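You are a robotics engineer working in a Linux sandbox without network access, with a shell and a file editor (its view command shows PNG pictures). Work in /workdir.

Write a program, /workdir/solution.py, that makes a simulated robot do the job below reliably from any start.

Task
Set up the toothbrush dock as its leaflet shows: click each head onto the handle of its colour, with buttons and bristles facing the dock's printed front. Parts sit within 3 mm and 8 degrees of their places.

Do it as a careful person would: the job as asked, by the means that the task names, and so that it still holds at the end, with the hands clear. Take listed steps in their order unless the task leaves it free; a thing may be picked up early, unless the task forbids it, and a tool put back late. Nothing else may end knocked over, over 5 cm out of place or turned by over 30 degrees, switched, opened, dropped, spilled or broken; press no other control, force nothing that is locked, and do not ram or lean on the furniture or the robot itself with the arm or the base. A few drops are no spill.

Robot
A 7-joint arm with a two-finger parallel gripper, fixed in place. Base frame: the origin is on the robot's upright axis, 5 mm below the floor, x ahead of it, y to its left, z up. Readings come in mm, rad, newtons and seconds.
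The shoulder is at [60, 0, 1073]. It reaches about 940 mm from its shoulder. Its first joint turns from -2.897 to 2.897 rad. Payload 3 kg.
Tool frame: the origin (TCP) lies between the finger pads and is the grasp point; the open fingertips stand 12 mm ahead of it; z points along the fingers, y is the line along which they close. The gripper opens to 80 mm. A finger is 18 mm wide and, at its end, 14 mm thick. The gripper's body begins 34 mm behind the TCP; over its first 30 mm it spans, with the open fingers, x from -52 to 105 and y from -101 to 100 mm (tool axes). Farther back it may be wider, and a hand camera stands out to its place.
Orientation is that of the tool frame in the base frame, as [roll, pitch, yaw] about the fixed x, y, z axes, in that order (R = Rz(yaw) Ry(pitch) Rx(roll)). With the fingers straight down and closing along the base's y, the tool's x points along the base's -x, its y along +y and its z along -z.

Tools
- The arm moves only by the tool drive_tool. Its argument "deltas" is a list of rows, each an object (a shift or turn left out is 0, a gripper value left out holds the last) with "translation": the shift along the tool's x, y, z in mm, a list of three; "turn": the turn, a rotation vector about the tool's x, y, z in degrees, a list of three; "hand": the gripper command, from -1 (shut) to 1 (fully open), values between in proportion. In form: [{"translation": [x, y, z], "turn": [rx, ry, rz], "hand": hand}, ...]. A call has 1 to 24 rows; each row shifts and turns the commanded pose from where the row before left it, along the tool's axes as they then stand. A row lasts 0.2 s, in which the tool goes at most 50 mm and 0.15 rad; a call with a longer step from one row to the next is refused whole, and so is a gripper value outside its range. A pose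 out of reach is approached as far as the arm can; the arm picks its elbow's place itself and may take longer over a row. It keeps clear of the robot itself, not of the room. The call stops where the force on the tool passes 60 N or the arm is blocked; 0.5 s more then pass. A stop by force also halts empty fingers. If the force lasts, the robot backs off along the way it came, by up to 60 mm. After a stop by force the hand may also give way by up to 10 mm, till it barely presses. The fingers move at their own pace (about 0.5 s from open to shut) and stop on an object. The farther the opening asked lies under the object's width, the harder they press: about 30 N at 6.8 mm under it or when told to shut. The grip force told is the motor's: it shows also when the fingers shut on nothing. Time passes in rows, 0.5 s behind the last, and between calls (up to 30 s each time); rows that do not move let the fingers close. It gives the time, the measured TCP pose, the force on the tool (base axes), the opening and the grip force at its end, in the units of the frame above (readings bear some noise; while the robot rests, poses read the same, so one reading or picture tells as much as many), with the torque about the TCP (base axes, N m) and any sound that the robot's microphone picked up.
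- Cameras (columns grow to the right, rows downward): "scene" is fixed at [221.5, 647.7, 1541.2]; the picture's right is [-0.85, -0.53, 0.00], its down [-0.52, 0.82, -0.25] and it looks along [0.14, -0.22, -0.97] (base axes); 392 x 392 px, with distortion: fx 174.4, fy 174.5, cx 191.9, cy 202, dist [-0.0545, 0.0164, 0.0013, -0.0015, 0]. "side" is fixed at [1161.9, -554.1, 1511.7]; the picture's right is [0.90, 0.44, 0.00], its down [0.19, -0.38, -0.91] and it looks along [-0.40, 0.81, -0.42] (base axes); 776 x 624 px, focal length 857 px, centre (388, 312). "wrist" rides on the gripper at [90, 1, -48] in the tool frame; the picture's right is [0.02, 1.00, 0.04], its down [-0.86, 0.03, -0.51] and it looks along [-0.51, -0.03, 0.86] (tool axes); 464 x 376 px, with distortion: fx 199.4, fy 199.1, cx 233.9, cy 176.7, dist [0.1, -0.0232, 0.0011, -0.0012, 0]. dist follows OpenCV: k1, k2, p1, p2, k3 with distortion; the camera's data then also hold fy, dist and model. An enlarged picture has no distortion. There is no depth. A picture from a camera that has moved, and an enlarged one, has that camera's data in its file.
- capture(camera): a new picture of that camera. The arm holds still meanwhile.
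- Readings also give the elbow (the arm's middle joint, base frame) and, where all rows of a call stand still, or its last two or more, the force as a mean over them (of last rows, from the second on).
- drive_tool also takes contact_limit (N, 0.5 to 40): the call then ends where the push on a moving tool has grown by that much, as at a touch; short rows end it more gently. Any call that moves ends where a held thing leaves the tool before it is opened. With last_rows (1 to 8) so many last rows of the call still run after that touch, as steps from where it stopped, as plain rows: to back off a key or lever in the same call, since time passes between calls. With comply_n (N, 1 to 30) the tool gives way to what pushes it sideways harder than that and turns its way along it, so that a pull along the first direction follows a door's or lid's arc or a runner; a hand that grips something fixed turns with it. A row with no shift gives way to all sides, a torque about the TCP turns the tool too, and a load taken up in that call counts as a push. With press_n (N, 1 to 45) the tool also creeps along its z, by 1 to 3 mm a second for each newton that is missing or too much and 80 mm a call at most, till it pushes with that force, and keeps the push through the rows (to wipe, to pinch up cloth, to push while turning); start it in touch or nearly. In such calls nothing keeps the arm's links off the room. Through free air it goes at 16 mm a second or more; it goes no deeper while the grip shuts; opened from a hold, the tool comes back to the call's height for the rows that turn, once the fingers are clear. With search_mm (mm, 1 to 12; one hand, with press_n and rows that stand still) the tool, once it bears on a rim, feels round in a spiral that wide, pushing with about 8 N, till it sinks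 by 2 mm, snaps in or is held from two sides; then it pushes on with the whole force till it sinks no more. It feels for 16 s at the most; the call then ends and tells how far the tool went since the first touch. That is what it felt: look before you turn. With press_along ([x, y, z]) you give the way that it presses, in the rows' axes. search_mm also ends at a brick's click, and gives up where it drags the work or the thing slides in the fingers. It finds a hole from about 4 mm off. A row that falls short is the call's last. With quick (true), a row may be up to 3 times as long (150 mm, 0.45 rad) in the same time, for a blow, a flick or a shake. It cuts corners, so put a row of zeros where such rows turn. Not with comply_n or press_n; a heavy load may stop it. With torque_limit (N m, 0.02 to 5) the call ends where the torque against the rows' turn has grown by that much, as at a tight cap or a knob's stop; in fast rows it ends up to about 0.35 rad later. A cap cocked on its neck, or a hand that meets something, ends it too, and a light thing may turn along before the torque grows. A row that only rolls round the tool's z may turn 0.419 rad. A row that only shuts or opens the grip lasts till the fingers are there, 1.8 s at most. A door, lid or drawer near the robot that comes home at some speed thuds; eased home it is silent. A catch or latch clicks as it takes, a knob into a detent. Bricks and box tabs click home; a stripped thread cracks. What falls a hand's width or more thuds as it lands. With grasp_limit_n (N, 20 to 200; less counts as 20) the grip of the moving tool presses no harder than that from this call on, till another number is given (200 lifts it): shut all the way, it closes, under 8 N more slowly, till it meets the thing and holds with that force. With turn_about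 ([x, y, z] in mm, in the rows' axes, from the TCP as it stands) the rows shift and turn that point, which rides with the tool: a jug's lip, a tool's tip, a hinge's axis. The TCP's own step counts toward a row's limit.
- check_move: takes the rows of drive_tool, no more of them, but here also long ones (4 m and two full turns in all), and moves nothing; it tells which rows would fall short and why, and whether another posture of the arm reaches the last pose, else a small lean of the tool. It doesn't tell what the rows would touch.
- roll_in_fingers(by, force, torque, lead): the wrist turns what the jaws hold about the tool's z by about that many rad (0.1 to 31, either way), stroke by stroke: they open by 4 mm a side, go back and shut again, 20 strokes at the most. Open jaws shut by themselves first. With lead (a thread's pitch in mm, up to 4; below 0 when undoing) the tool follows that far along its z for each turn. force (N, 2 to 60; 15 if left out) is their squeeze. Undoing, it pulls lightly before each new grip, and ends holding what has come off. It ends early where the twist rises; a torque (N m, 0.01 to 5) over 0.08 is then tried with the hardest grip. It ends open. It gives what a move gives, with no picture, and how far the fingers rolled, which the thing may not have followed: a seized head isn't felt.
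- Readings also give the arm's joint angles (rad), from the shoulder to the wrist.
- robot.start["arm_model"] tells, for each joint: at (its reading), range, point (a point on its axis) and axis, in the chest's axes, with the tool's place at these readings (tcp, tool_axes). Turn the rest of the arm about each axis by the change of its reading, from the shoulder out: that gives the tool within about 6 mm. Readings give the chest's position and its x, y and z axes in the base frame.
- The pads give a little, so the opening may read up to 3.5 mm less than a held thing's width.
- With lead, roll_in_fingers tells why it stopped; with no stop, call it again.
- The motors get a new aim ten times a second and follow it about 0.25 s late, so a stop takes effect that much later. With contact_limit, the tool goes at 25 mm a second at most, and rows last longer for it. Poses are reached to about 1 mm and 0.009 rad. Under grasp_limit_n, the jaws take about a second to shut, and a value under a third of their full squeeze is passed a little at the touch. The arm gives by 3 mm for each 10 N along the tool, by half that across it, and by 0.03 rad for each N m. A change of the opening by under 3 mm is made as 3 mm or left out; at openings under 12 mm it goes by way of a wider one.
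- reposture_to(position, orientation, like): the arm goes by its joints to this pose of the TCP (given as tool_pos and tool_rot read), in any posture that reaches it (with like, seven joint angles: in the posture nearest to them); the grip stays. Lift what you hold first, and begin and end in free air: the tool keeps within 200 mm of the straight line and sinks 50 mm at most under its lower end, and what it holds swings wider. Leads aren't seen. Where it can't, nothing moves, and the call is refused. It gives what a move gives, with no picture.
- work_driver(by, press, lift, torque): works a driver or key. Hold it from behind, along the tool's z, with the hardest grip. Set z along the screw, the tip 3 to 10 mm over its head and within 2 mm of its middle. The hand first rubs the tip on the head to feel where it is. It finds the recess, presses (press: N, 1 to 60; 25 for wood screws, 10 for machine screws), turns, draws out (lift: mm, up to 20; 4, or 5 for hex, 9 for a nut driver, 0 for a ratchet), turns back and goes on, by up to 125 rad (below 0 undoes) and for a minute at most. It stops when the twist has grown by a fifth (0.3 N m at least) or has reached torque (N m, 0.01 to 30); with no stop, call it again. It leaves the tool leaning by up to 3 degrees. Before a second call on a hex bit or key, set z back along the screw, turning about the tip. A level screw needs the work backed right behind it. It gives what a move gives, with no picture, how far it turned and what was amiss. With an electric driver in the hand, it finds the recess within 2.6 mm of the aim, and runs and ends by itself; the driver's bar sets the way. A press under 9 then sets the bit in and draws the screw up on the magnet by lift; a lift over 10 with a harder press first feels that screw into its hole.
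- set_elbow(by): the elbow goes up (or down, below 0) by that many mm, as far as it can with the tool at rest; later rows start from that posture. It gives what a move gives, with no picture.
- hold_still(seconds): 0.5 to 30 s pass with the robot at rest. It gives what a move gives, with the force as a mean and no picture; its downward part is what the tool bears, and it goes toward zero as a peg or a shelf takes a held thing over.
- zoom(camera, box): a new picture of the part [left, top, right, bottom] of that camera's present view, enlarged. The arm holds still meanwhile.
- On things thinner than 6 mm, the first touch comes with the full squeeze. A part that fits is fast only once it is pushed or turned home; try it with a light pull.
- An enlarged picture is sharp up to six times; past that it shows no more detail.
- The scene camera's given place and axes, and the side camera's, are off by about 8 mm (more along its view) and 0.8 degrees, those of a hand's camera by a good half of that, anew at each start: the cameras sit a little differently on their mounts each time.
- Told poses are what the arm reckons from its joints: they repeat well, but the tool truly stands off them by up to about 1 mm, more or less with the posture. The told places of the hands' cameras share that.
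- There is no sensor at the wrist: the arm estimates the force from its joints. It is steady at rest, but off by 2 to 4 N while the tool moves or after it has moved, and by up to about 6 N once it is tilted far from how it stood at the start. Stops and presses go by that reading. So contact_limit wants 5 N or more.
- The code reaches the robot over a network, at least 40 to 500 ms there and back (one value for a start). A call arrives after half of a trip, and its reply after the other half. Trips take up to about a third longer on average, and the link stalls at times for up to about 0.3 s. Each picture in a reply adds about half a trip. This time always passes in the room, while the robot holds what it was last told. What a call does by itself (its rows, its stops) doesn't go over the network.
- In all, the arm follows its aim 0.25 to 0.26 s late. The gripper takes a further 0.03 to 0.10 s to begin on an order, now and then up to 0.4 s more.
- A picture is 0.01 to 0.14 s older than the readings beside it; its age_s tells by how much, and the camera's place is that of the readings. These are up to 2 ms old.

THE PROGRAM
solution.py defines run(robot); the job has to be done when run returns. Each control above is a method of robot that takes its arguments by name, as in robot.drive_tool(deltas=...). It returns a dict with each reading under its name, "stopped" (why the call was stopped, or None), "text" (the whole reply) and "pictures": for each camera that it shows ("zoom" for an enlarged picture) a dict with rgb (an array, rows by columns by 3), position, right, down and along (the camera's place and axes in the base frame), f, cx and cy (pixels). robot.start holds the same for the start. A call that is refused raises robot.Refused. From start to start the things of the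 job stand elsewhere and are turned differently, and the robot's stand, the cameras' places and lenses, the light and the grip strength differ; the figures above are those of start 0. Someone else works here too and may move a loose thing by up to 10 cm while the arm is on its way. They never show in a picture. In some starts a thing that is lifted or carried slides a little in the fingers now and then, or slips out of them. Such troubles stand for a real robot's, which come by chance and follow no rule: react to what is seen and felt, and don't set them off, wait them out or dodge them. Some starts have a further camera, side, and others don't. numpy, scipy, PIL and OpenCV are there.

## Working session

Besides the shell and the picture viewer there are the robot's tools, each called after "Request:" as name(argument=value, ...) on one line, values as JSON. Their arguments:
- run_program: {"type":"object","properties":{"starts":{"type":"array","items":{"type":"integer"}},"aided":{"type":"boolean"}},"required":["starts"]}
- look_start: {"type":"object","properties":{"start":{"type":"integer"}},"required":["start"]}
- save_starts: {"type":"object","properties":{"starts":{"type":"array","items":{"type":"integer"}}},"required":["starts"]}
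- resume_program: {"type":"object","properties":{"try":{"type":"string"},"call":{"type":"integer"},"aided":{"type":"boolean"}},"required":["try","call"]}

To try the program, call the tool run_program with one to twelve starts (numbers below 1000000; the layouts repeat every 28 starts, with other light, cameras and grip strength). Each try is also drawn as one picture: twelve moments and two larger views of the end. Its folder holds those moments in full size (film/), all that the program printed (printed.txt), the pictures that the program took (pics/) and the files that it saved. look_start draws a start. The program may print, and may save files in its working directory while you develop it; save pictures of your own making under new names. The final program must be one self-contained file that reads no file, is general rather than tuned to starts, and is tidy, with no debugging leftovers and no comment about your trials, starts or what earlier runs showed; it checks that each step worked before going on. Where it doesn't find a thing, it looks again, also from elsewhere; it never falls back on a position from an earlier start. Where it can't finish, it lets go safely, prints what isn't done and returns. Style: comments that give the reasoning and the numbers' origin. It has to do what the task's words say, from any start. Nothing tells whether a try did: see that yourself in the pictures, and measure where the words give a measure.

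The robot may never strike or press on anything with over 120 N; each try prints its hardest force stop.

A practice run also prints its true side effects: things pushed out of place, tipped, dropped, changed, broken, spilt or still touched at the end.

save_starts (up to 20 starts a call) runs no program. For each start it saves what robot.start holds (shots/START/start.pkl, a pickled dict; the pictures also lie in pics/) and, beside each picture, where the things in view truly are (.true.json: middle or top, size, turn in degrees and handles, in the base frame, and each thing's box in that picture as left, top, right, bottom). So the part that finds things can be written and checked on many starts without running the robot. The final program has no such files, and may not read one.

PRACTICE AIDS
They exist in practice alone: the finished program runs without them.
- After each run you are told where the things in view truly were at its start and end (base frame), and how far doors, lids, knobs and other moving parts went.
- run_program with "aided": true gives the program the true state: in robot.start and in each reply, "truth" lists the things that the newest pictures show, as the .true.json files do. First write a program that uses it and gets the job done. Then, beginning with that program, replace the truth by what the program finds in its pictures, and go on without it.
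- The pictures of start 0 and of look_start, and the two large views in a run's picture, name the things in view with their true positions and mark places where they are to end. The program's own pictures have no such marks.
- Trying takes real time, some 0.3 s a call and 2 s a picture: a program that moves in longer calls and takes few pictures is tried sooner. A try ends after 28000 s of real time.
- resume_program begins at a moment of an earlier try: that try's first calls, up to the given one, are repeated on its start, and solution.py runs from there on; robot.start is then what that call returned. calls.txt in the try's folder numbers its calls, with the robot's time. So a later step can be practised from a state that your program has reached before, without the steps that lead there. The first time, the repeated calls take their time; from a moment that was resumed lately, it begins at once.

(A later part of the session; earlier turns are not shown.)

```bash
cd /workdir && ls && wc -l src/*.py && cat build.sh && cat ed.py
```

```text
build.sh
dev.py
ed.py
lay.py
lg.py
mont.py
ov.py
pics
runs
shots
solution.py
src
start0
v
   75 src/s10_core.py
  102 src/s20_shape.py
   66 src/s25_models.py
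  203 src/s30_view.py
   60 src/s35_find.py
  160 src/s37_depth.py
  147 src/s40_arm.py
   47 src/s45_eye.py
  133 src/s50_plan.py
   64 src/s55_parts.py
  166 src/s60_scene.py
  216 src/s70_job.py
   19 src/x1.py
   31 src/x2.py
   65 src/x3.py
   30 src/x4.py
    9 src/x5.py
   33 src/xbase.py
   44 src/xdebug.py
 1670 total
#!/bin/bash
# ./build.sh dev | final
cd /workdir
if [ "$1" = final ]; then cat src/s[0-9]*.py | grep -v '#D$' > solution.py; else cat src/s[0-9]*.py src/xdebug.py $2 > solution.py; fi
python3 -c "import runpy; runpy.run_path('solution.py')" && wc -l solution.py
def sub(f,*pairs):
    p='/workdir/src/'+f; s=open(p).read()
    for a,b in zip(pairs[::2],pairs[1::2]):
        if isinstance(a,tuple): a=s[s.index(a[0]):(s.index(a[1],s.index(a[0])) if a[1] else None)]
        assert s.count(a)==1,(f,a,s.count(a)); s=s.replace(a,b)
    open(p,'w').write(s)
```

```bash
cd /workdir && cat src/s10_core.py src/s20_shape.py src/s25_models.py
```

```text
import copy
import dataclasses
import functools
import itertools

import cv2
import numpy as np
from scipy.spatial import cKDTree
from scipy.spatial.transform import Rotation

UP = np.array([0.0, 0.0, 1.0])


# ----------------------------------------------------------------------------
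# Poses: 4 x 4 matrices, in mm
# ----------------------------------------------------------------------------

def pose(place=(0, 0, 0), axes=None):
    T = np.eye(4)
    T[:3, 3] = place
    if axes is not None:
        T[:3, :3] = axes
    return T


def turn(axis, degrees):
    return pose(axes=Rotation.from_euler(axis, degrees, degrees=True).as_matrix())


def standing(place, yaw):
    return pose(place) @ turn('z', yaw)


def twist(six):
    """The pose given by a shift and a rotation vector."""
    return pose(six[:3], Rotation.from_rotvec(six[3:6]).as_matrix())


def untwist(T):
    return np.r_[T[:3, 3], Rotation.from_matrix(T[:3, :3]).as_rotvec()]


def inverse(T):
    return pose(-T[:3, :3].T @ T[:3, 3], T[:3, :3].T)


def carry(T, points):
    return np.asarray(points, float) @ T[:3, :3].T + T[:3, 3]


def shifted(T, shift):
    return pose(shift) @ T


def heading(vector):
    return np.degrees(np.arctan2(vector[1], vector[0]))


def wrap(degrees, period=360.0):
    return (degrees + period / 2) % period - period / 2


def lean(T):
    """Degrees between a pose's z and the upright."""
    return np.degrees(np.arccos(np.clip(T[2, 2], -1, 1)))


def norm(vectors):
    return np.linalg.norm(vectors, axis=-1)


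def unit(vectors):
    return vectors / np.maximum(norm(vectors), 1e-9)[..., None]


# ----------------------------------------------------------------------------
# Shapes: skins stretched over rings of points
# ----------------------------------------------------------------------------

def oval(rx, ry, z, count=32):
    angle = np.arange(count) * 2 * np.pi / count
    return np.c_[rx * np.cos(angle), ry * np.sin(angle), np.full(count, float(z))]


def oblong(hx, hy, z, corner=0.0):
    """A rectangle by its half sizes, with corners of the given radius."""
    steps = (0, 30, 60, 90) if corner else (0,)
    return np.array([[sx * (hx - corner) + corner * np.cos(np.radians(90 * k + a)),
                      sy * (hy - corner) + corner * np.sin(np.radians(90 * k + a)), z]
                     for k, (sx, sy) in enumerate(((1, 1), (-1, 1), (-1, -1), (1, -1)))
                     for a in steps])


def lathe(profile, at=(0, 0, 0), count=32):
    """Rings of a round thing from (radius, height) pairs: up the outside, then inward."""
    return np.array([oval(r, r, z, count) for r, z in profile]) + at


def block(profile, at=(0, 0, 0)):
    return np.array([oblong(*level) for level in profile]) + at


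def spread_over(quad, spacing=3.0):
    a, b, c, d = quad
    across, along = (int(max(norm(u), norm(v)) / spacing) + 2 for u, v in ((b - a, c - d), (d - a, c - b)))
    return np.linspace(np.linspace(a, b, across), np.linspace(d, c, across), along).reshape(-1, 3)


def thinned(points, cell):
    return points[np.unique(np.round(points / cell), axis=0, return_index=True)[1]]


class Shape:
    """Skins, each (paint, rings), kept as faces that hide things and as points on edges."""

    def __init__(self, *skins, spacing=1.5, creases=False, front=()):
        self.front = np.reshape(front, (-1, 3))    # points on the white mark that tells the front
        quads, marks = [], []
        for paint, rings in skins:
            ahead = np.roll(rings, -1, axis=1)
            normal = unit(np.cross(ahead[1:] - rings[:-1], rings[1:] - ahead[:-1]))
            quads.append(np.stack([rings[:-1], ahead[:-1], ahead[1:], rings[1:]], 2).reshape(-1, 4, 3))
            # Past an open end there is no face; the end itself is a border of the paint.
            nothing = np.zeros_like(normal[:1])
            below, above = np.r_[nothing, normal], np.r_[normal, nothing]
            outward = below + above
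            outward[0], outward[-1] = rings[0] - rings[1], rings[-1] - rings[-2]
            beside = np.roll(normal, 1, axis=1)
            for edges in ((rings, ahead, below, above, outward),
                          (rings[:-1], rings[1:], beside, normal, beside + normal)):
                a, b, one, other, out = (e.reshape(-1, 3) for e in edges)
                count = np.ceil(norm(b - a) / spacing - 0.05).astype(int)
                k = np.repeat(np.arange(len(a)), count)
                share = (np.arange(len(k)) - (np.cumsum(count) - count)[k] + 0.5) / count[k]
                marks.append((a[k] + share[:, None] * (b - a)[k], unit(b - a)[k], one[k], other[k],
                              unit(out)[k], np.full(len(k), paint, object)))
        self.quads = np.concatenate(quads)
        self.points, self.along, self.one, self.other, self.outward, self.paint = (
            np.concatenate(column) for column in zip(*marks))
        self.crease = (np.sum(self.one * self.other, 1) < 0.5) & creases
        self.low, self.high = self.points.min(0), self.points.max(0)
        self.cloud = thinned(np.concatenate([self.points, *map(spread_over, self.quads)]), 3)

    def outline(self, eye):
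        """Indices of the edge points that show as a contour from eye (own frame)."""
        sight = eye - self.points
        one, other = np.sum(sight * self.one, 1) > 0, np.sum(sight * self.other, 1) > 0
        return np.flatnonzero((one != other) | (one & self.crease))


class Body:
    """A shape at a pose and a scale."""

    def __init__(self, shape, T=None, scale=1.0):
        self.shape, self.T, self.scale = shape, T, scale

    def at(self, points):
        return carry(self.T, np.asarray(points, float) * self.scale)

    def own(self, points):
        return carry(inverse(self.T), points) / self.scale

    def moved(self, T, growth=0.0):
        twin = copy.copy(self)
        twin.T, twin.scale = T, self.scale * (1 + growth)
        return twin

    def cloud(self):
        return self.at(self.shape.cloud)

    def middle(self):
        return self.at((self.shape.low + self.shape.high) / 2)

    def corners(self):
        return self.at(list(itertools.product(*zip(self.shape.low, self.shape.high))))


# ----------------------------------------------------------------------------
# The product, measured from enlarged pictures for a dock 310 mm long. The whole
# set shares one scale, which is measured anew in each run. Every frame has its
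# origin under the thing's middle, z up, and the front toward -y.
# ----------------------------------------------------------------------------

PLATE = 20.0       # the dock's top
TRAY_FLOOR = 4.0   # the tray's floor over the counter


def collar(x, y, inner, outer, top, foot=PLATE):
    return lathe([(outer, foot), (outer, top - 0.6), (outer - 0.6, top), (inner + 0.6, top),
                  (inner, top - 0.6), (inner, foot)], (x, y, 0), 48)


def facing_front(profile, height):
    """Rings of a round thing whose axis points to the front at this height."""
    return carry(pose((0, 0, height)) @ turn('x', 90), lathe(profile, count=24))


DOCK = Shape(
    ('unused', block([(155, 55, 0), (155, 55, PLATE), (0, 0, PLATE)])),
    ('light', collar(-112, 0, 25.5, 29.5, 28)),
    ('teal', collar(-45, 10, 14.7, 19, 42)),
    ('pink', collar(10, 10, 14.7, 19, 42)),
    ('light', collar(128, -22, 13.7, 17, 34)),
    ('light', block([(23.8, 12.8, PLATE), (23.8, 12.8, 29.2), (23, 12, 30), (20.6, 9.6, 30),
                     (19.8, 8.8, 29.2), (19.8, 8.8, PLATE)], (62, -33, 0))),
    ('light', block([(24.9, 12.9, PLATE), (24.9, 12.9, 26.5), (23.9, 11.9, 28), (0, 0, 28)], (76, 24, 0))),
    *[('any', lathe([(2.35, 28), (2.35, 44), (1.2, 46), (0, 46)], (x, 24, 0), 16)) for x in (64, 88)],
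    spacing=3)


def head_shape(paint):
    return Shape(
        (paint, lathe([(0, 0), (6.9, 0), (7, 24), (3.6, 42), (3.2, 55)])),
        (paint, facing_front([(0, -3.5), (5.3, -3.5), (6.5, -2), (6.5, 2.7), (0, 2.7)], 60)),
        ('any', facing_front([(5.4, 2.7), (5.4, 9.3), (0, 9.3)], 60)),
        spacing=1, front=[(x, y, 60 + z) for x, z in ((-4.5, 0), (-3, 3.5), (0, 4.5), (3, 3.5), (4.5, 0))
                          for y in (-5.5, -8)])


def handle_shape(paint):
    return Shape(
        (paint, lathe([(0, 0), (12.5, 0), (14, 2), (14, 95), (12.5, 108), (9, 121), (8, 122), (0, 122)])),
        ('any', lathe([(2.5, 122), (2.5, 141.5), (1.2, 144), (0, 144)], count=16)),
        ('any', carry(pose((0, 0, 68)) @ turn('x', 90), block([(5, 22, 13), (5, 22, 14.6), (0, 0, 14.6)]))),
        front=[(x, -14.6, z) for x in (-3, 0, 3) for z in (52, 60, 68)])


CUP = Shape(('blue', lathe([(0, 0), (23, 0), (28.3, 72), (0, 72)], count=48)))
FLOSS = Shape(('orange', block([(0.1, 0.1, 0, 0.1), (16, 5, 0, 0.5), (18.2, 7.2, 0.8, 2.2), (19, 8, 3, 3),
                                (19, 8, 41, 3), (18.2, 7.2, 43.2, 2.2), (16, 5, 44, 0.5), (0.1, 0.1, 44, 0.1)])),
              front=list(itertools.product(range(-13, 14, 2), (-8, 8), (26, 30.5))))
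TUBE = Shape(('any', np.array([oval(0, 0, 0), oval(13, 13, 0), oval(13.2, 13, 20), oval(13.8, 12, 38.4)])),
             ('green', np.array([oval(13.8, 12, 38.4), oval(16.9, 7.3, 72), oval(19.4, 2.3, 105.3)])),
             ('any', np.array([oval(19.4, 2.3, 105.3), oval(20, 1, 112), oval(0, 0, 112)])))
COVER = Shape(('any', block([(26.5, 14.5, 80), (26.5, 14.5, 0), (28, 16, 0), (28, 16, 82), (0, 0, 82)])), creases=True)

# A finger with its pad's face at y = 0, in the tool's axes; a little oversize, since it
# serves to mask what the finger hides.
FINGER = Shape(('unused', np.array([oblong(hx, (y1 - y0) / 2, z) + (0, (y0 + y1) / 2, 0) for hx, y0, y1, z in (
    (12, 7, 27, -34), (12, 7, 27, -22), (12, 15, 27, -21.9), (10.5, 8, 17, -7.1), (10, -0.8, 16, -7),
    (10, -0.8, 16, 13), (0, 8, 8, 13))])), spacing=20)
```

```bash
cd /workdir && cat src/s30_view.py src/s35_find.py src/s37_depth.py
```

```text
# ----------------------------------------------------------------------------
# Pictures, and fitting shapes to their edges
# ----------------------------------------------------------------------------

# Hue, hue tolerance (degrees) and least saturation of each plastic. The tolerances
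# leave room for a colour cast yet keep neighbouring hues and pale stone apart.
HUES = {'yellow': (47, 14, 0.55), 'orange': (24, 14, 0.58), 'pink': (346, 23, 0.27),
        'teal': (178, 25, 0.38), 'blue': (218, 16, 0.38), 'green': (115, 28, 0.28)}


def tint(rgb, paint):
    """How deeply each pixel (values 0 to 255) has this plastic's hue; 1 at its least saturation."""
    hsv = cv2.cvtColor(np.float32(rgb), cv2.COLOR_RGB2HSV)
    hue, tolerance, saturation = HUES[paint]
    return (np.clip((tolerance - abs(wrap(hsv[..., 0] - hue))) / 6 + 0.5, 0, 1)
            * np.clip((hsv[..., 2] - 22) / 16, 0, 1) * hsv[..., 1] / saturation)


def sample(image, uv):
    """Pixel values at an array (rows, columns, 2) of places."""
    uv = np.float32(uv)
    return np.concatenate([cv2.remap(image, uv[k:k + 30000], None, cv2.INTER_LINEAR,
                                     borderMode=cv2.BORDER_REPLICATE)
                           for k in range(0, len(uv), 30000)])  # remap's limit on rows


class View:
    """An enlarged (hence undistorted) picture with its camera."""

    def __init__(self, picture, mount=np.eye(4), fingers=()):
        self.rgb = cv2.GaussianBlur(np.float32(picture['rgb']), (0, 0), 0.8)
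        self.size = np.array(self.rgb.shape[1::-1])
        self.white = np.percentile(self.rgb.max(2), 97)
        self.f = picture['f']
        self.centre = np.array([picture['cx'], picture['cy']]) - 0.5  # told from the pixels' corner
        self.matrix = np.array([[self.f, 0, self.centre[0]], [0, self.f, self.centre[1]], [0, 0, 1]])
        self.told = pose(picture['position'],
                         np.c_[picture['right'], picture['down'], picture['along']])
        self.T = self.told @ mount
        self.fingers = list(fingers)
        self.masks = {}

    @property
    def eye(self):
        return self.T[:3, 3]

    def project(self, points, T=None):
        local = carry(inverse(self.T if T is None else T), points)
        depth = np.maximum(local[..., 2], 1.0)
        return local[..., :2] / depth[..., None] * self.f + self.centre, depth

    def ray(self, uv):
        flat = (np.asarray(uv, float) - self.centre) / self.f
        return unit(np.concatenate([flat, np.ones_like(flat[..., :1])], -1) @ self.T[:3, :3].T)

    def on_level(self, uv, z):
        ray = self.ray(uv)
        return self.eye + ray * ((z - self.eye[2]) / ray[..., 2:])

    def inside(self, uv, border=2):
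        return np.all((uv >= border) & (uv <= self.size - 1 - border), -1)

    def mask(self, paint):
        if paint not in self.masks:
            self.masks[paint] = np.clip(4 * tint(self.rgb, paint) - 3.5, 0, 1)
        return self.masks[paint]

    def shows(self, points, bodies, slack=1.0):
        """Which points are in the picture and not over `slack` mm behind a body or finger."""
        uv, depth = self.project(points)
        seen = self.inside(uv) & (depth > 1)
        for body in [*bodies, *self.fingers]:
            box = self.project(body.corners())[0]
            near = np.flatnonzero(seen & np.all((uv >= box.min(0) - 1) & (uv <= box.max(0) + 1), 1))
            if not len(near):
                continue
            quad, far = self.project(body.at(body.shape.quads))
            one, other = quad[:, 2] - quad[:, 0], quad[:, 3] - quad[:, 1]
            facing = (one[:, 0] * other[:, 1] < one[:, 1] * other[:, 0]) & (far.min(1) > 1)
            quad, far = quad[facing], far[facing]
            low, high, (u, v) = quad.min(1), quad.max(1), uv[near].T[..., None]
            i, j = np.nonzero((u >= low[:, 0]) & (u <= high[:, 0]) & (v >= low[:, 1]) & (v <= high[:, 1]))
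            for triangle in ([0, 1, 2], [0, 2, 3]):
                spokes = quad[j][:, triangle] - uv[near[i], None]
                a, b = np.roll(spokes, -1, 1), np.roll(spokes, -2, 1)
                share = a[..., 1] * b[..., 0] - a[..., 0] * b[..., 1]
                hit = share.sum(1) / np.maximum((share / far[j][:, triangle]).sum(1), 1e-12)
                covers = np.all(share >= 0, 1) & (share.sum(1) > 1e-6) & (hit < depth[near[i]] - slack)
                seen[near[i[covers]]] = False
        return seen


class Edges:
    """A body's contour points in a view, each with the picture's edge found across it."""

    def __init__(self, view, body, others, reach):
        shape = body.shape
        k = shape.outline(body.own(view.eye))
        k = k[shape.paint[k] != 'unused']
        k = k[view.shows(body.at(shape.points[k]), [body, *others])]
        uv, depth = view.project(body.at(shape.points[k]))
        along = view.project(body.at(shape.points[k] + 0.1 * shape.along[k]))[0] - uv
        out = view.project(body.at(shape.points[k] + 0.1 * shape.outward[k]))[0] - uv
        # An edge that points at the camera crowds its points: weigh them by the length shown.
        shown = np.minimum(norm(along) * depth / view.f / 0.1, 1)
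        along = unit(along)
        across = along[:, ::-1] * [1, -1]
        across *= np.where(np.sum(across * out, 1) < 0, -1, 1)[:, None]
        offset, trust = np.zeros((2, len(k)))
        if len(k):
            half = int(np.clip(reach * view.f / np.median(depth), 2, 70))
            offset, trust = self.search(view, uv, along, across, half, shape.paint[k])
        self.view, self.index, self.across, self.shown = view, k, across, shown
        self.found = uv + offset[:, None] * across
        self.weight = trust * shown * view.inside(self.found)
        self.mm = depth / view.f

    @staticmethod
    def search(view, uv, along, across, half, paints):
        """The sub-pixel offset of the best edge on each line, and how far to trust it."""
        steps = np.arange(-half - 4, half + 5)
        line = uv[:, None] + steps[None, :, None] * across[:, None]
        rgb = np.mean([sample(view.rgb, line + side * along[:, None]) for side in (-1.5, 0, 1.5)], 0)
        change = np.gradient(rgb, axis=1)
        slope = norm(change)
        gate = np.ones_like(slope)
        for paint in set(paints):
            rows = paints == paint
            if paint in HUES:    # the colour has to end there, though glancing light pales it first
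                share = tint(rgb[rows], paint)
                inner = np.maximum(np.roll(share, 2, 1), np.roll(share, 4, 1))
                outer = np.minimum(np.roll(share, -2, 1), np.roll(share, -4, 1))
                gate[rows] = np.clip(2.5 * (1 - outer / (inner + 1e-6)), 0, 1) * np.clip(4 * inner - 2, 0, 1)
            elif paint == 'light':    # white on the dark plate
                gate[rows] = change[rows].sum(2) < 0
        peak = (slope >= np.roll(slope, 1, 1)) & (slope > np.roll(slope, -1, 1)) & (abs(steps) <= half)
        strength = gate * peak * slope / (slope + 6)    # picture grain makes slopes of 1 to 2
        best = np.argmax(strength * (1 - 0.4 * (steps / half) ** 2), 1).clip(1, len(steps) - 2)
        rows = np.arange(len(uv))
        a, b, c = (slope[rows, best + d] for d in (-1, 0, 1))
        fine = np.clip(0.5 * (c - a) / np.maximum(2 * b - a - c, 1e-6), -0.5, 0.5)
        return steps[best] + fine, np.clip(2 * strength[rows, best] - 0.3, 0, 1)

    def misses(self, body, camera=None):
        """By how many mm each contour point misses its edge."""
        uv = self.view.project(body.at(body.shape.points[self.index]), camera)[0]
        return np.sum((uv - self.found) * self.across, 1) * self.mm


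def solve(misses, weight, x, spread, tolerance, rounds=4):
    """Robust least squares; each x is expected to lie within its spread of zero."""
    for _ in range(rounds):
        miss = misses(x)
        slope = np.array([(misses(x + step) - miss) / 1e-3 for step in np.diag(spread) * 1e-3]).T
        # Neighbouring points share their errors, so about ten of them count as one.
        w = weight / (1 + (miss / tolerance) ** 2) ** 2 / tolerance ** 2 / 10
        normal = slope.T @ (w[:, None] * slope) + np.eye(len(x))
        x = x - spread * np.linalg.solve(normal, slope.T @ (w * miss) + x / spread)
    return x


def fit(body, views, others, spread, reaches=(4, 2, 1, 0.7), frame=None):
    """The body moved onto the edges of the views.

    spread: how far it may be off in shift (3, mm), turn (3, rad) and relative scale,
    along the axes of `frame` (by default level axes through its foot)."""
    frame = pose(body.T[:3, 3]) if frame is None else frame
    spread = np.array(spread, float)
    free = np.flatnonzero(spread)

    def trial(x):
        full = np.zeros(7)
        full[free] = x
        return body.moved(frame @ twist(full) @ inverse(frame) @ body.T, full[6])

    def misses(x):
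        moved = trial(x)
        return np.concatenate([e.misses(moved) for e in edges])

    x = np.zeros(len(free))
    for reach in reaches if views else ():
        edges = [Edges(view, trial(x), others, reach) for view in views]
        x = solve(misses, np.concatenate([e.weight for e in edges]), x, spread[free], 0.7 * reach)
    return trial(x)


def tally(body, views, others, within, counted=None):
    """How many of a body's contour points have an edge of the right kind close by, and how many show."""
    met = total = 0.0
    for view in views:
        edges = Edges(view, body, others, 1.5 * within)
        shown = edges.shown if counted is None else edges.shown * counted[edges.index]
        close = abs(edges.misses(body)) < np.maximum(within, 1.2 * edges.mm)
        met += np.sum(np.minimum(2 * edges.weight, shown) * close)
        total += np.sum(shown)
    return met, total


def agreement(body, views, others, within=0.8):
    met, total = tally(body, views, others, within)
    return met / (total + 8)    # a handful of points proves nothing


# ----------------------------------------------------------------------------
# Finding things in pictures
# ----------------------------------------------------------------------------

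SEEN = 0.55    # least agreement of a thing that is there; chance edges give up to about 0.5
SURE = 0.75    # with this much, there is no need to look for a better match


def blobs(view, paint, least=12):
    """Middles and areas of the patches of one colour, largest first."""
    _, _, stats, middles = cv2.connectedComponentsWithStats(np.uint8(view.mask(paint) > 0.5))
    areas = stats[:, cv2.CC_STAT_AREA]
    return [(middles[k], areas[k]) for k in 1 + np.argsort(-areas[1:])[:12] if areas[k] >= least]


def find_dock(view, scale=1.0):
    """(agreement, dock) from one view, by the pair of coloured sockets.

    One view cannot tell size from distance, so the dock's scale has to be given."""
    best = (0.0, None)
    for (pink, a), (teal, b) in itertools.product(blobs(view, 'pink'), blobs(view, 'teal')):
        rays = view.ray([pink, teal])
        gap = norm(pink - teal) / np.sqrt(max(a, b))    # 55 mm apart, about 35 mm across
        if not (0.3 < a / b < 3.3 and 0.6 < gap < 3 and rays[:, 2].max() < -0.1):
            continue
        rays /= -rays[:, 2:]
        pink_at, teal_at = view.eye + rays * 55 * scale / norm(rays[0] - rays[1])
        dock = Body(DOCK, standing(pink_at, heading(pink_at - teal_at)) @ pose(np.multiply((-10, -10, -34), scale)), scale)
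        dock = fit(dock, [view], [], (20, 20, 30, 0, 0, 0.1, 0), (8, 5, 3, 2))
        best = max(best, (agreement(dock, [view], []), dock), key=lambda found: found[0])
    return best


def calibrate(views, dock):
    """The hand camera's true seat, and the dock, such that all views agree on the dock.

    The told seat is some 5 mm and half a degree off, far more than the seats' play."""
    def trial(x):
        return twist(x[:6]), Body(DOCK, dock.T @ twist(x[6:12]), dock.scale * (1 + x[12]))

    def misses(x):
        mount, body = trial(x)
        return np.concatenate([e.misses(body, e.view.told @ mount) for e in edges])

    edges = []
    for view in views:    # each view finds its edges by a fit of its own
        alone = fit(dock, [view], [], (10, 10, 10, 0.02, 0.02, 0.05, 0), (9, 7, 5, 3, 2, 1))
        if agreement(alone, [view], []) < 0.6:
            alone = fit(find_dock(view, dock.scale)[1] or alone, [view], [], (5, 5, 5, 0.02, 0.02, 0.02, 0))
        if agreement(alone, [view], []) > 0.6:
            edges.append(Edges(view, alone, [], 0.8))
    if len(edges) < 4:
        raise Trouble('the dock shows in too few views to calibrate the hand camera')
    x = np.zeros(13)
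    spread = np.array([5, 5, 6, 0.01, 0.01, 0.01, 20, 20, 20, 0.001, 0.001, 0.1, 0.1])
    for tolerance in (10, 3, 1):
        x = solve(misses, np.concatenate([e.weight for e in edges]), x, spread, tolerance)
    return trial(x)


def relief(views, nearest=130, farthest=900):
    """Points in space for the edges and print of the first view, by matching the others to it.

    The views are sidesteps in several directions, so repeated print cannot match falsely
    in all of them. Plain surfaces give no points, but their borders do."""
    first, size = views[0], tuple(map(int, views[0].size))
    details = [view.rgb - cv2.GaussianBlur(view.rgb, (0, 0), 3) for view in views]
    baseline = max(norm(view.eye - first.eye) for view in views)
    nearness = np.arange(1 / farthest, 1 / nearest, 1 / (first.f * baseline))    # a pixel a step
    cost = np.zeros((len(nearness), size[1], size[0]), np.float32)
    for view, detail in zip(views[1:], details[1:]):
        T = inverse(view.T) @ first.T
        for layer, near in zip(cost, nearness):
            H = view.matrix @ (T[:3, :3] + near * np.outer(T[:3, 3], UP)) @ np.linalg.inv(first.matrix)
            warped = cv2.warpPerspective(detail, H, size, flags=cv2.INTER_LINEAR | cv2.WARP_INVERSE_MAP)
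            layer += cv2.blur(cv2.transform(cv2.absdiff(warped, details[0]), np.ones((1, 3))), (5, 5))
    best, least = cost.argmin(0), cost.min(0)
    cost[abs(np.arange(len(cost), dtype=np.int16)[:, None, None] - np.int16(best)) <= 4] = np.inf
    sure = (least < 0.7 * cost.min(0)) & (best > 0) & (best < len(cost) - 1)
    steps = cv2.filterSpeckles(np.int16(np.where(sure, best, -9)), -9, 40, 1)[0]
    v, u = np.nonzero(steps > 0)
    points = carry(first.T, np.c_[(np.c_[u, v] - first.centre) / first.f, np.ones(len(u))]
                   / nearness[steps[v, u], None])
    shared = sum(view.shows(points, []).astype(int) for view in views[1:]) >= len(views) - 2
    return points[shared], first.rgb[v[shared], u[shared]]


def apart(points, bodies, distance):
    """Which points lie at least this far from all the bodies."""
    cloud = np.concatenate([body.cloud() for body in bodies])
    return cKDTree(cloud).query(points, distance_upper_bound=distance)[0] > distance


def crowds(points, radius, count):
    """The places, seen from above, where most points lie within about this radius."""
    points, places = thinned(points, 3), []
    while len(points) > 8 and len(places) < count:
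        tree = cKDTree(points[:, :2])
        place = points[np.argmax(tree.query_ball_point(points[:, :2], radius, return_length=True)), :2]
        for _ in range(3):
            near = norm(points[:, :2] - place) <= 1.3 * radius
            place = points[near, :2].mean(0)
        places.append(place)
        points = points[~near]
    return places


def whiteness(part, views, others):
    """From 0 to 1: how white the views are where the part's front would show its white mark."""
    marks = part.at(part.shape.front)
    values = [0.1] * max(len(marks), 1)    # a hidden front is likelier than one of plain plastic
    for view in views:
        uv = view.project(marks[view.shows(marks, [part, *others], 2)])[0]
        if len(uv):
            rgb = sample(view.rgb, uv[None])
            values.extend((np.minimum(rgb.min(2) / view.white, 1) * np.maximum(1 - tint(rgb, part.paint), 0))[0])
    return np.mean(values)


def likeness(part, views, others, within=0.8):
    return agreement(part, views, others, within) * (0.9 + whiteness(part, views, others))


def best_fit(trials, views, others, spread, reach, frame=None, score=likeness, count=4):
    """(score, body) of the best fit that begins at one of the likeliest trials."""
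    trials = sorted(trials, key=lambda trial: -score(trial, views, others, reach / 2))
    reaches = np.geomspace(reach, 0.7, 3 + int(reach / 3))
    fits = [fit(trial, views, others, spread, reaches, frame) for trial in trials[:count]]
    return max(((score(trial, views, others), trial) for trial in fits), key=lambda found: found[0])


def spun(part):
    """The part in all its turns about its own axis."""
    return [part.moved(part.T @ turn('z', yaw)) for yaw in range(0, part.period, 15)]


def find_near(part, views, others):
    """(likeness, part) for an upright part that stands within about 15 mm, turned any way."""
    if part.period != 180:    # a round thing can be centred before its turn is known
        trials = spun(fit(part, views, others, (8, 8, 2, 0, 0, 0, 0), (12, 8, 5)))
    else:
        shifts = itertools.product(range(-12, 13, 6), repeat=2)
        trials = [trial for shift in shifts for trial in spun(part.moved(shifted(part.T, (*shift, 0))))]
        trials = sorted(trials, key=lambda trial: -agreement(trial, views[:1], others, 3))[:40]
    return best_fit(trials, views, others, (5, 5, 2, 0, 0, 0.2, 0), 5)


def find_standing(part, cloud, views, others, dock):
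    """(likeness, part) for the upright place that suits the part best."""
    points, colours = cloud
    radius, _, height = part.shape.high * part.scale
    rise = (points[:, 2] - dock.T[2, 3]) / height
    if part.paint:
        points = points[(tint(colours[None], part.paint)[0] > 1) & (rise > 0.25) & (rise < 1.5)]
    else:    # the clear cover has no colour, but the edges of its top show
        points = points[(rise > 0.85) & (rise < 1.4)]
    best = (0.0, None)
    for place in crowds(points[apart(points, others, 8)], radius, 3 if part.paint else 6):
        x, y, _ = dock.own((*place, 0))
        foot = dock.at((x, y, PLATE if np.all(np.abs((x, y)) < DOCK.high[:2]) else TRAY_FLOOR))
        best = max(best, find_near(part.moved(pose(foot)), views, others), key=lambda found: found[0])
        if best[0] > SURE:
            break
    return best


def find_fallen(part, cloud, views, others, dock):
    """(likeness, part) for the pose, lying or leaning, that suits the part best."""
    points, colours = cloud
    rise = points[:, 2] - dock.T[2, 3]
    if part.paint:
        points = points[(tint(colours[None], part.paint)[0] > 1) & (rise > -8) & (rise < 130)]
    else:
        points = points[(rise > 24) & (rise < 100)]
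    heights = part.shape.points[part.shape.paint == (part.paint or 'any'), 2] * part.scale
    centre = pose(UP * (heights.min() + heights.max()) / 2)
    points, loose = points[apart(points, others, 4)], (6, 6, 6, 0.2, 0.2, 0.2, 0)
    best = (0.0, None)
    for place in crowds(points, np.ptp(heights) / 2, 3 if part.paint else 6):
        crowd = points[norm(points[:, :2] - place) < 0.65 * np.ptp(heights)]
        middle = np.percentile(crowd, (5, 95), axis=0).mean(0)
        trials = [part.moved(pose(middle) @ turn('zyz', angles) @ inverse(centre)) for angles in
                  itertools.product((0, 90) if part.period == 180 else [0], (15, 40, 65, 90, 110), range(0, 360, 15))]
        found = best_fit(trials, views, others, loose, 10, pose(middle), agreement, 8)[1]
        # The outline says little about its roll, and about which end of a box is the top.
        trials = [trial for flip in range(0, 360, 90) for trial in
                  spun(found.moved(found.T @ centre @ turn('y', flip) @ inverse(centre)))]
        best = max(best, best_fit(trials, views, others, loose, 5, pose(middle), count=6), key=lambda found: found[0])
        if best[0] > SURE + 0.1:
            break
    return best


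def grip_score(part, views, others, within=0.8):
    """Agreement, with a say for the few edges across either end: only they tell slide and swing."""
    shape, score = part.shape, agreement(part, views, others, within)
    top = shape.points[:, 2] > 0.7 * shape.high[2]
    for end in (top, ~top):
        met, total = tally(part, views, others, within, end & (abs(shape.along[:, 2]) < 0.7))
        score += 0.5 * (met - 0.6 * total) / (total + 8)    # an end that is hidden says nothing
    return score


def find_held(part, view, others, tool):
    """The part as it sits in the fingers: it may lean between the pads, swing round them, and slide."""
    pads = standing(carry(tool, 3 * UP), heading(tool[:3, 1]) - 90)
    spread = (0.7, 0.7, 0.4 if part.taper else 1.2, 0.05, 0.08, 0.02, 0)
    best = (-1.0, part)
    # The farther the search goes, the likelier a chance match, so the more it has to gain.
    for swings, slides, gain, enough in (([0], [0], 0, 1.2), ((-5, 0, 5), (0, 2.5, 5), 0.08, 0.95),
                                         (range(-24, 25, 4), range(-3, 13, 3), 0.15, 0)):
        trials = [part.moved(pads @ turn('xy', angles) @ pose(-slide * UP) @ inverse(pads) @ part.T)
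                  for *angles, slide in itertools.product((-2.5, 0, 2.5), swings, [0] if part.taper else slides)]
        score, found = best_fit(trials, [view], others, spread, 3, pads, grip_score)
        best = max(best, (score - gain, found), key=lambda found: found[0])
        if best[0] > enough:
            break
    return best[1]
```

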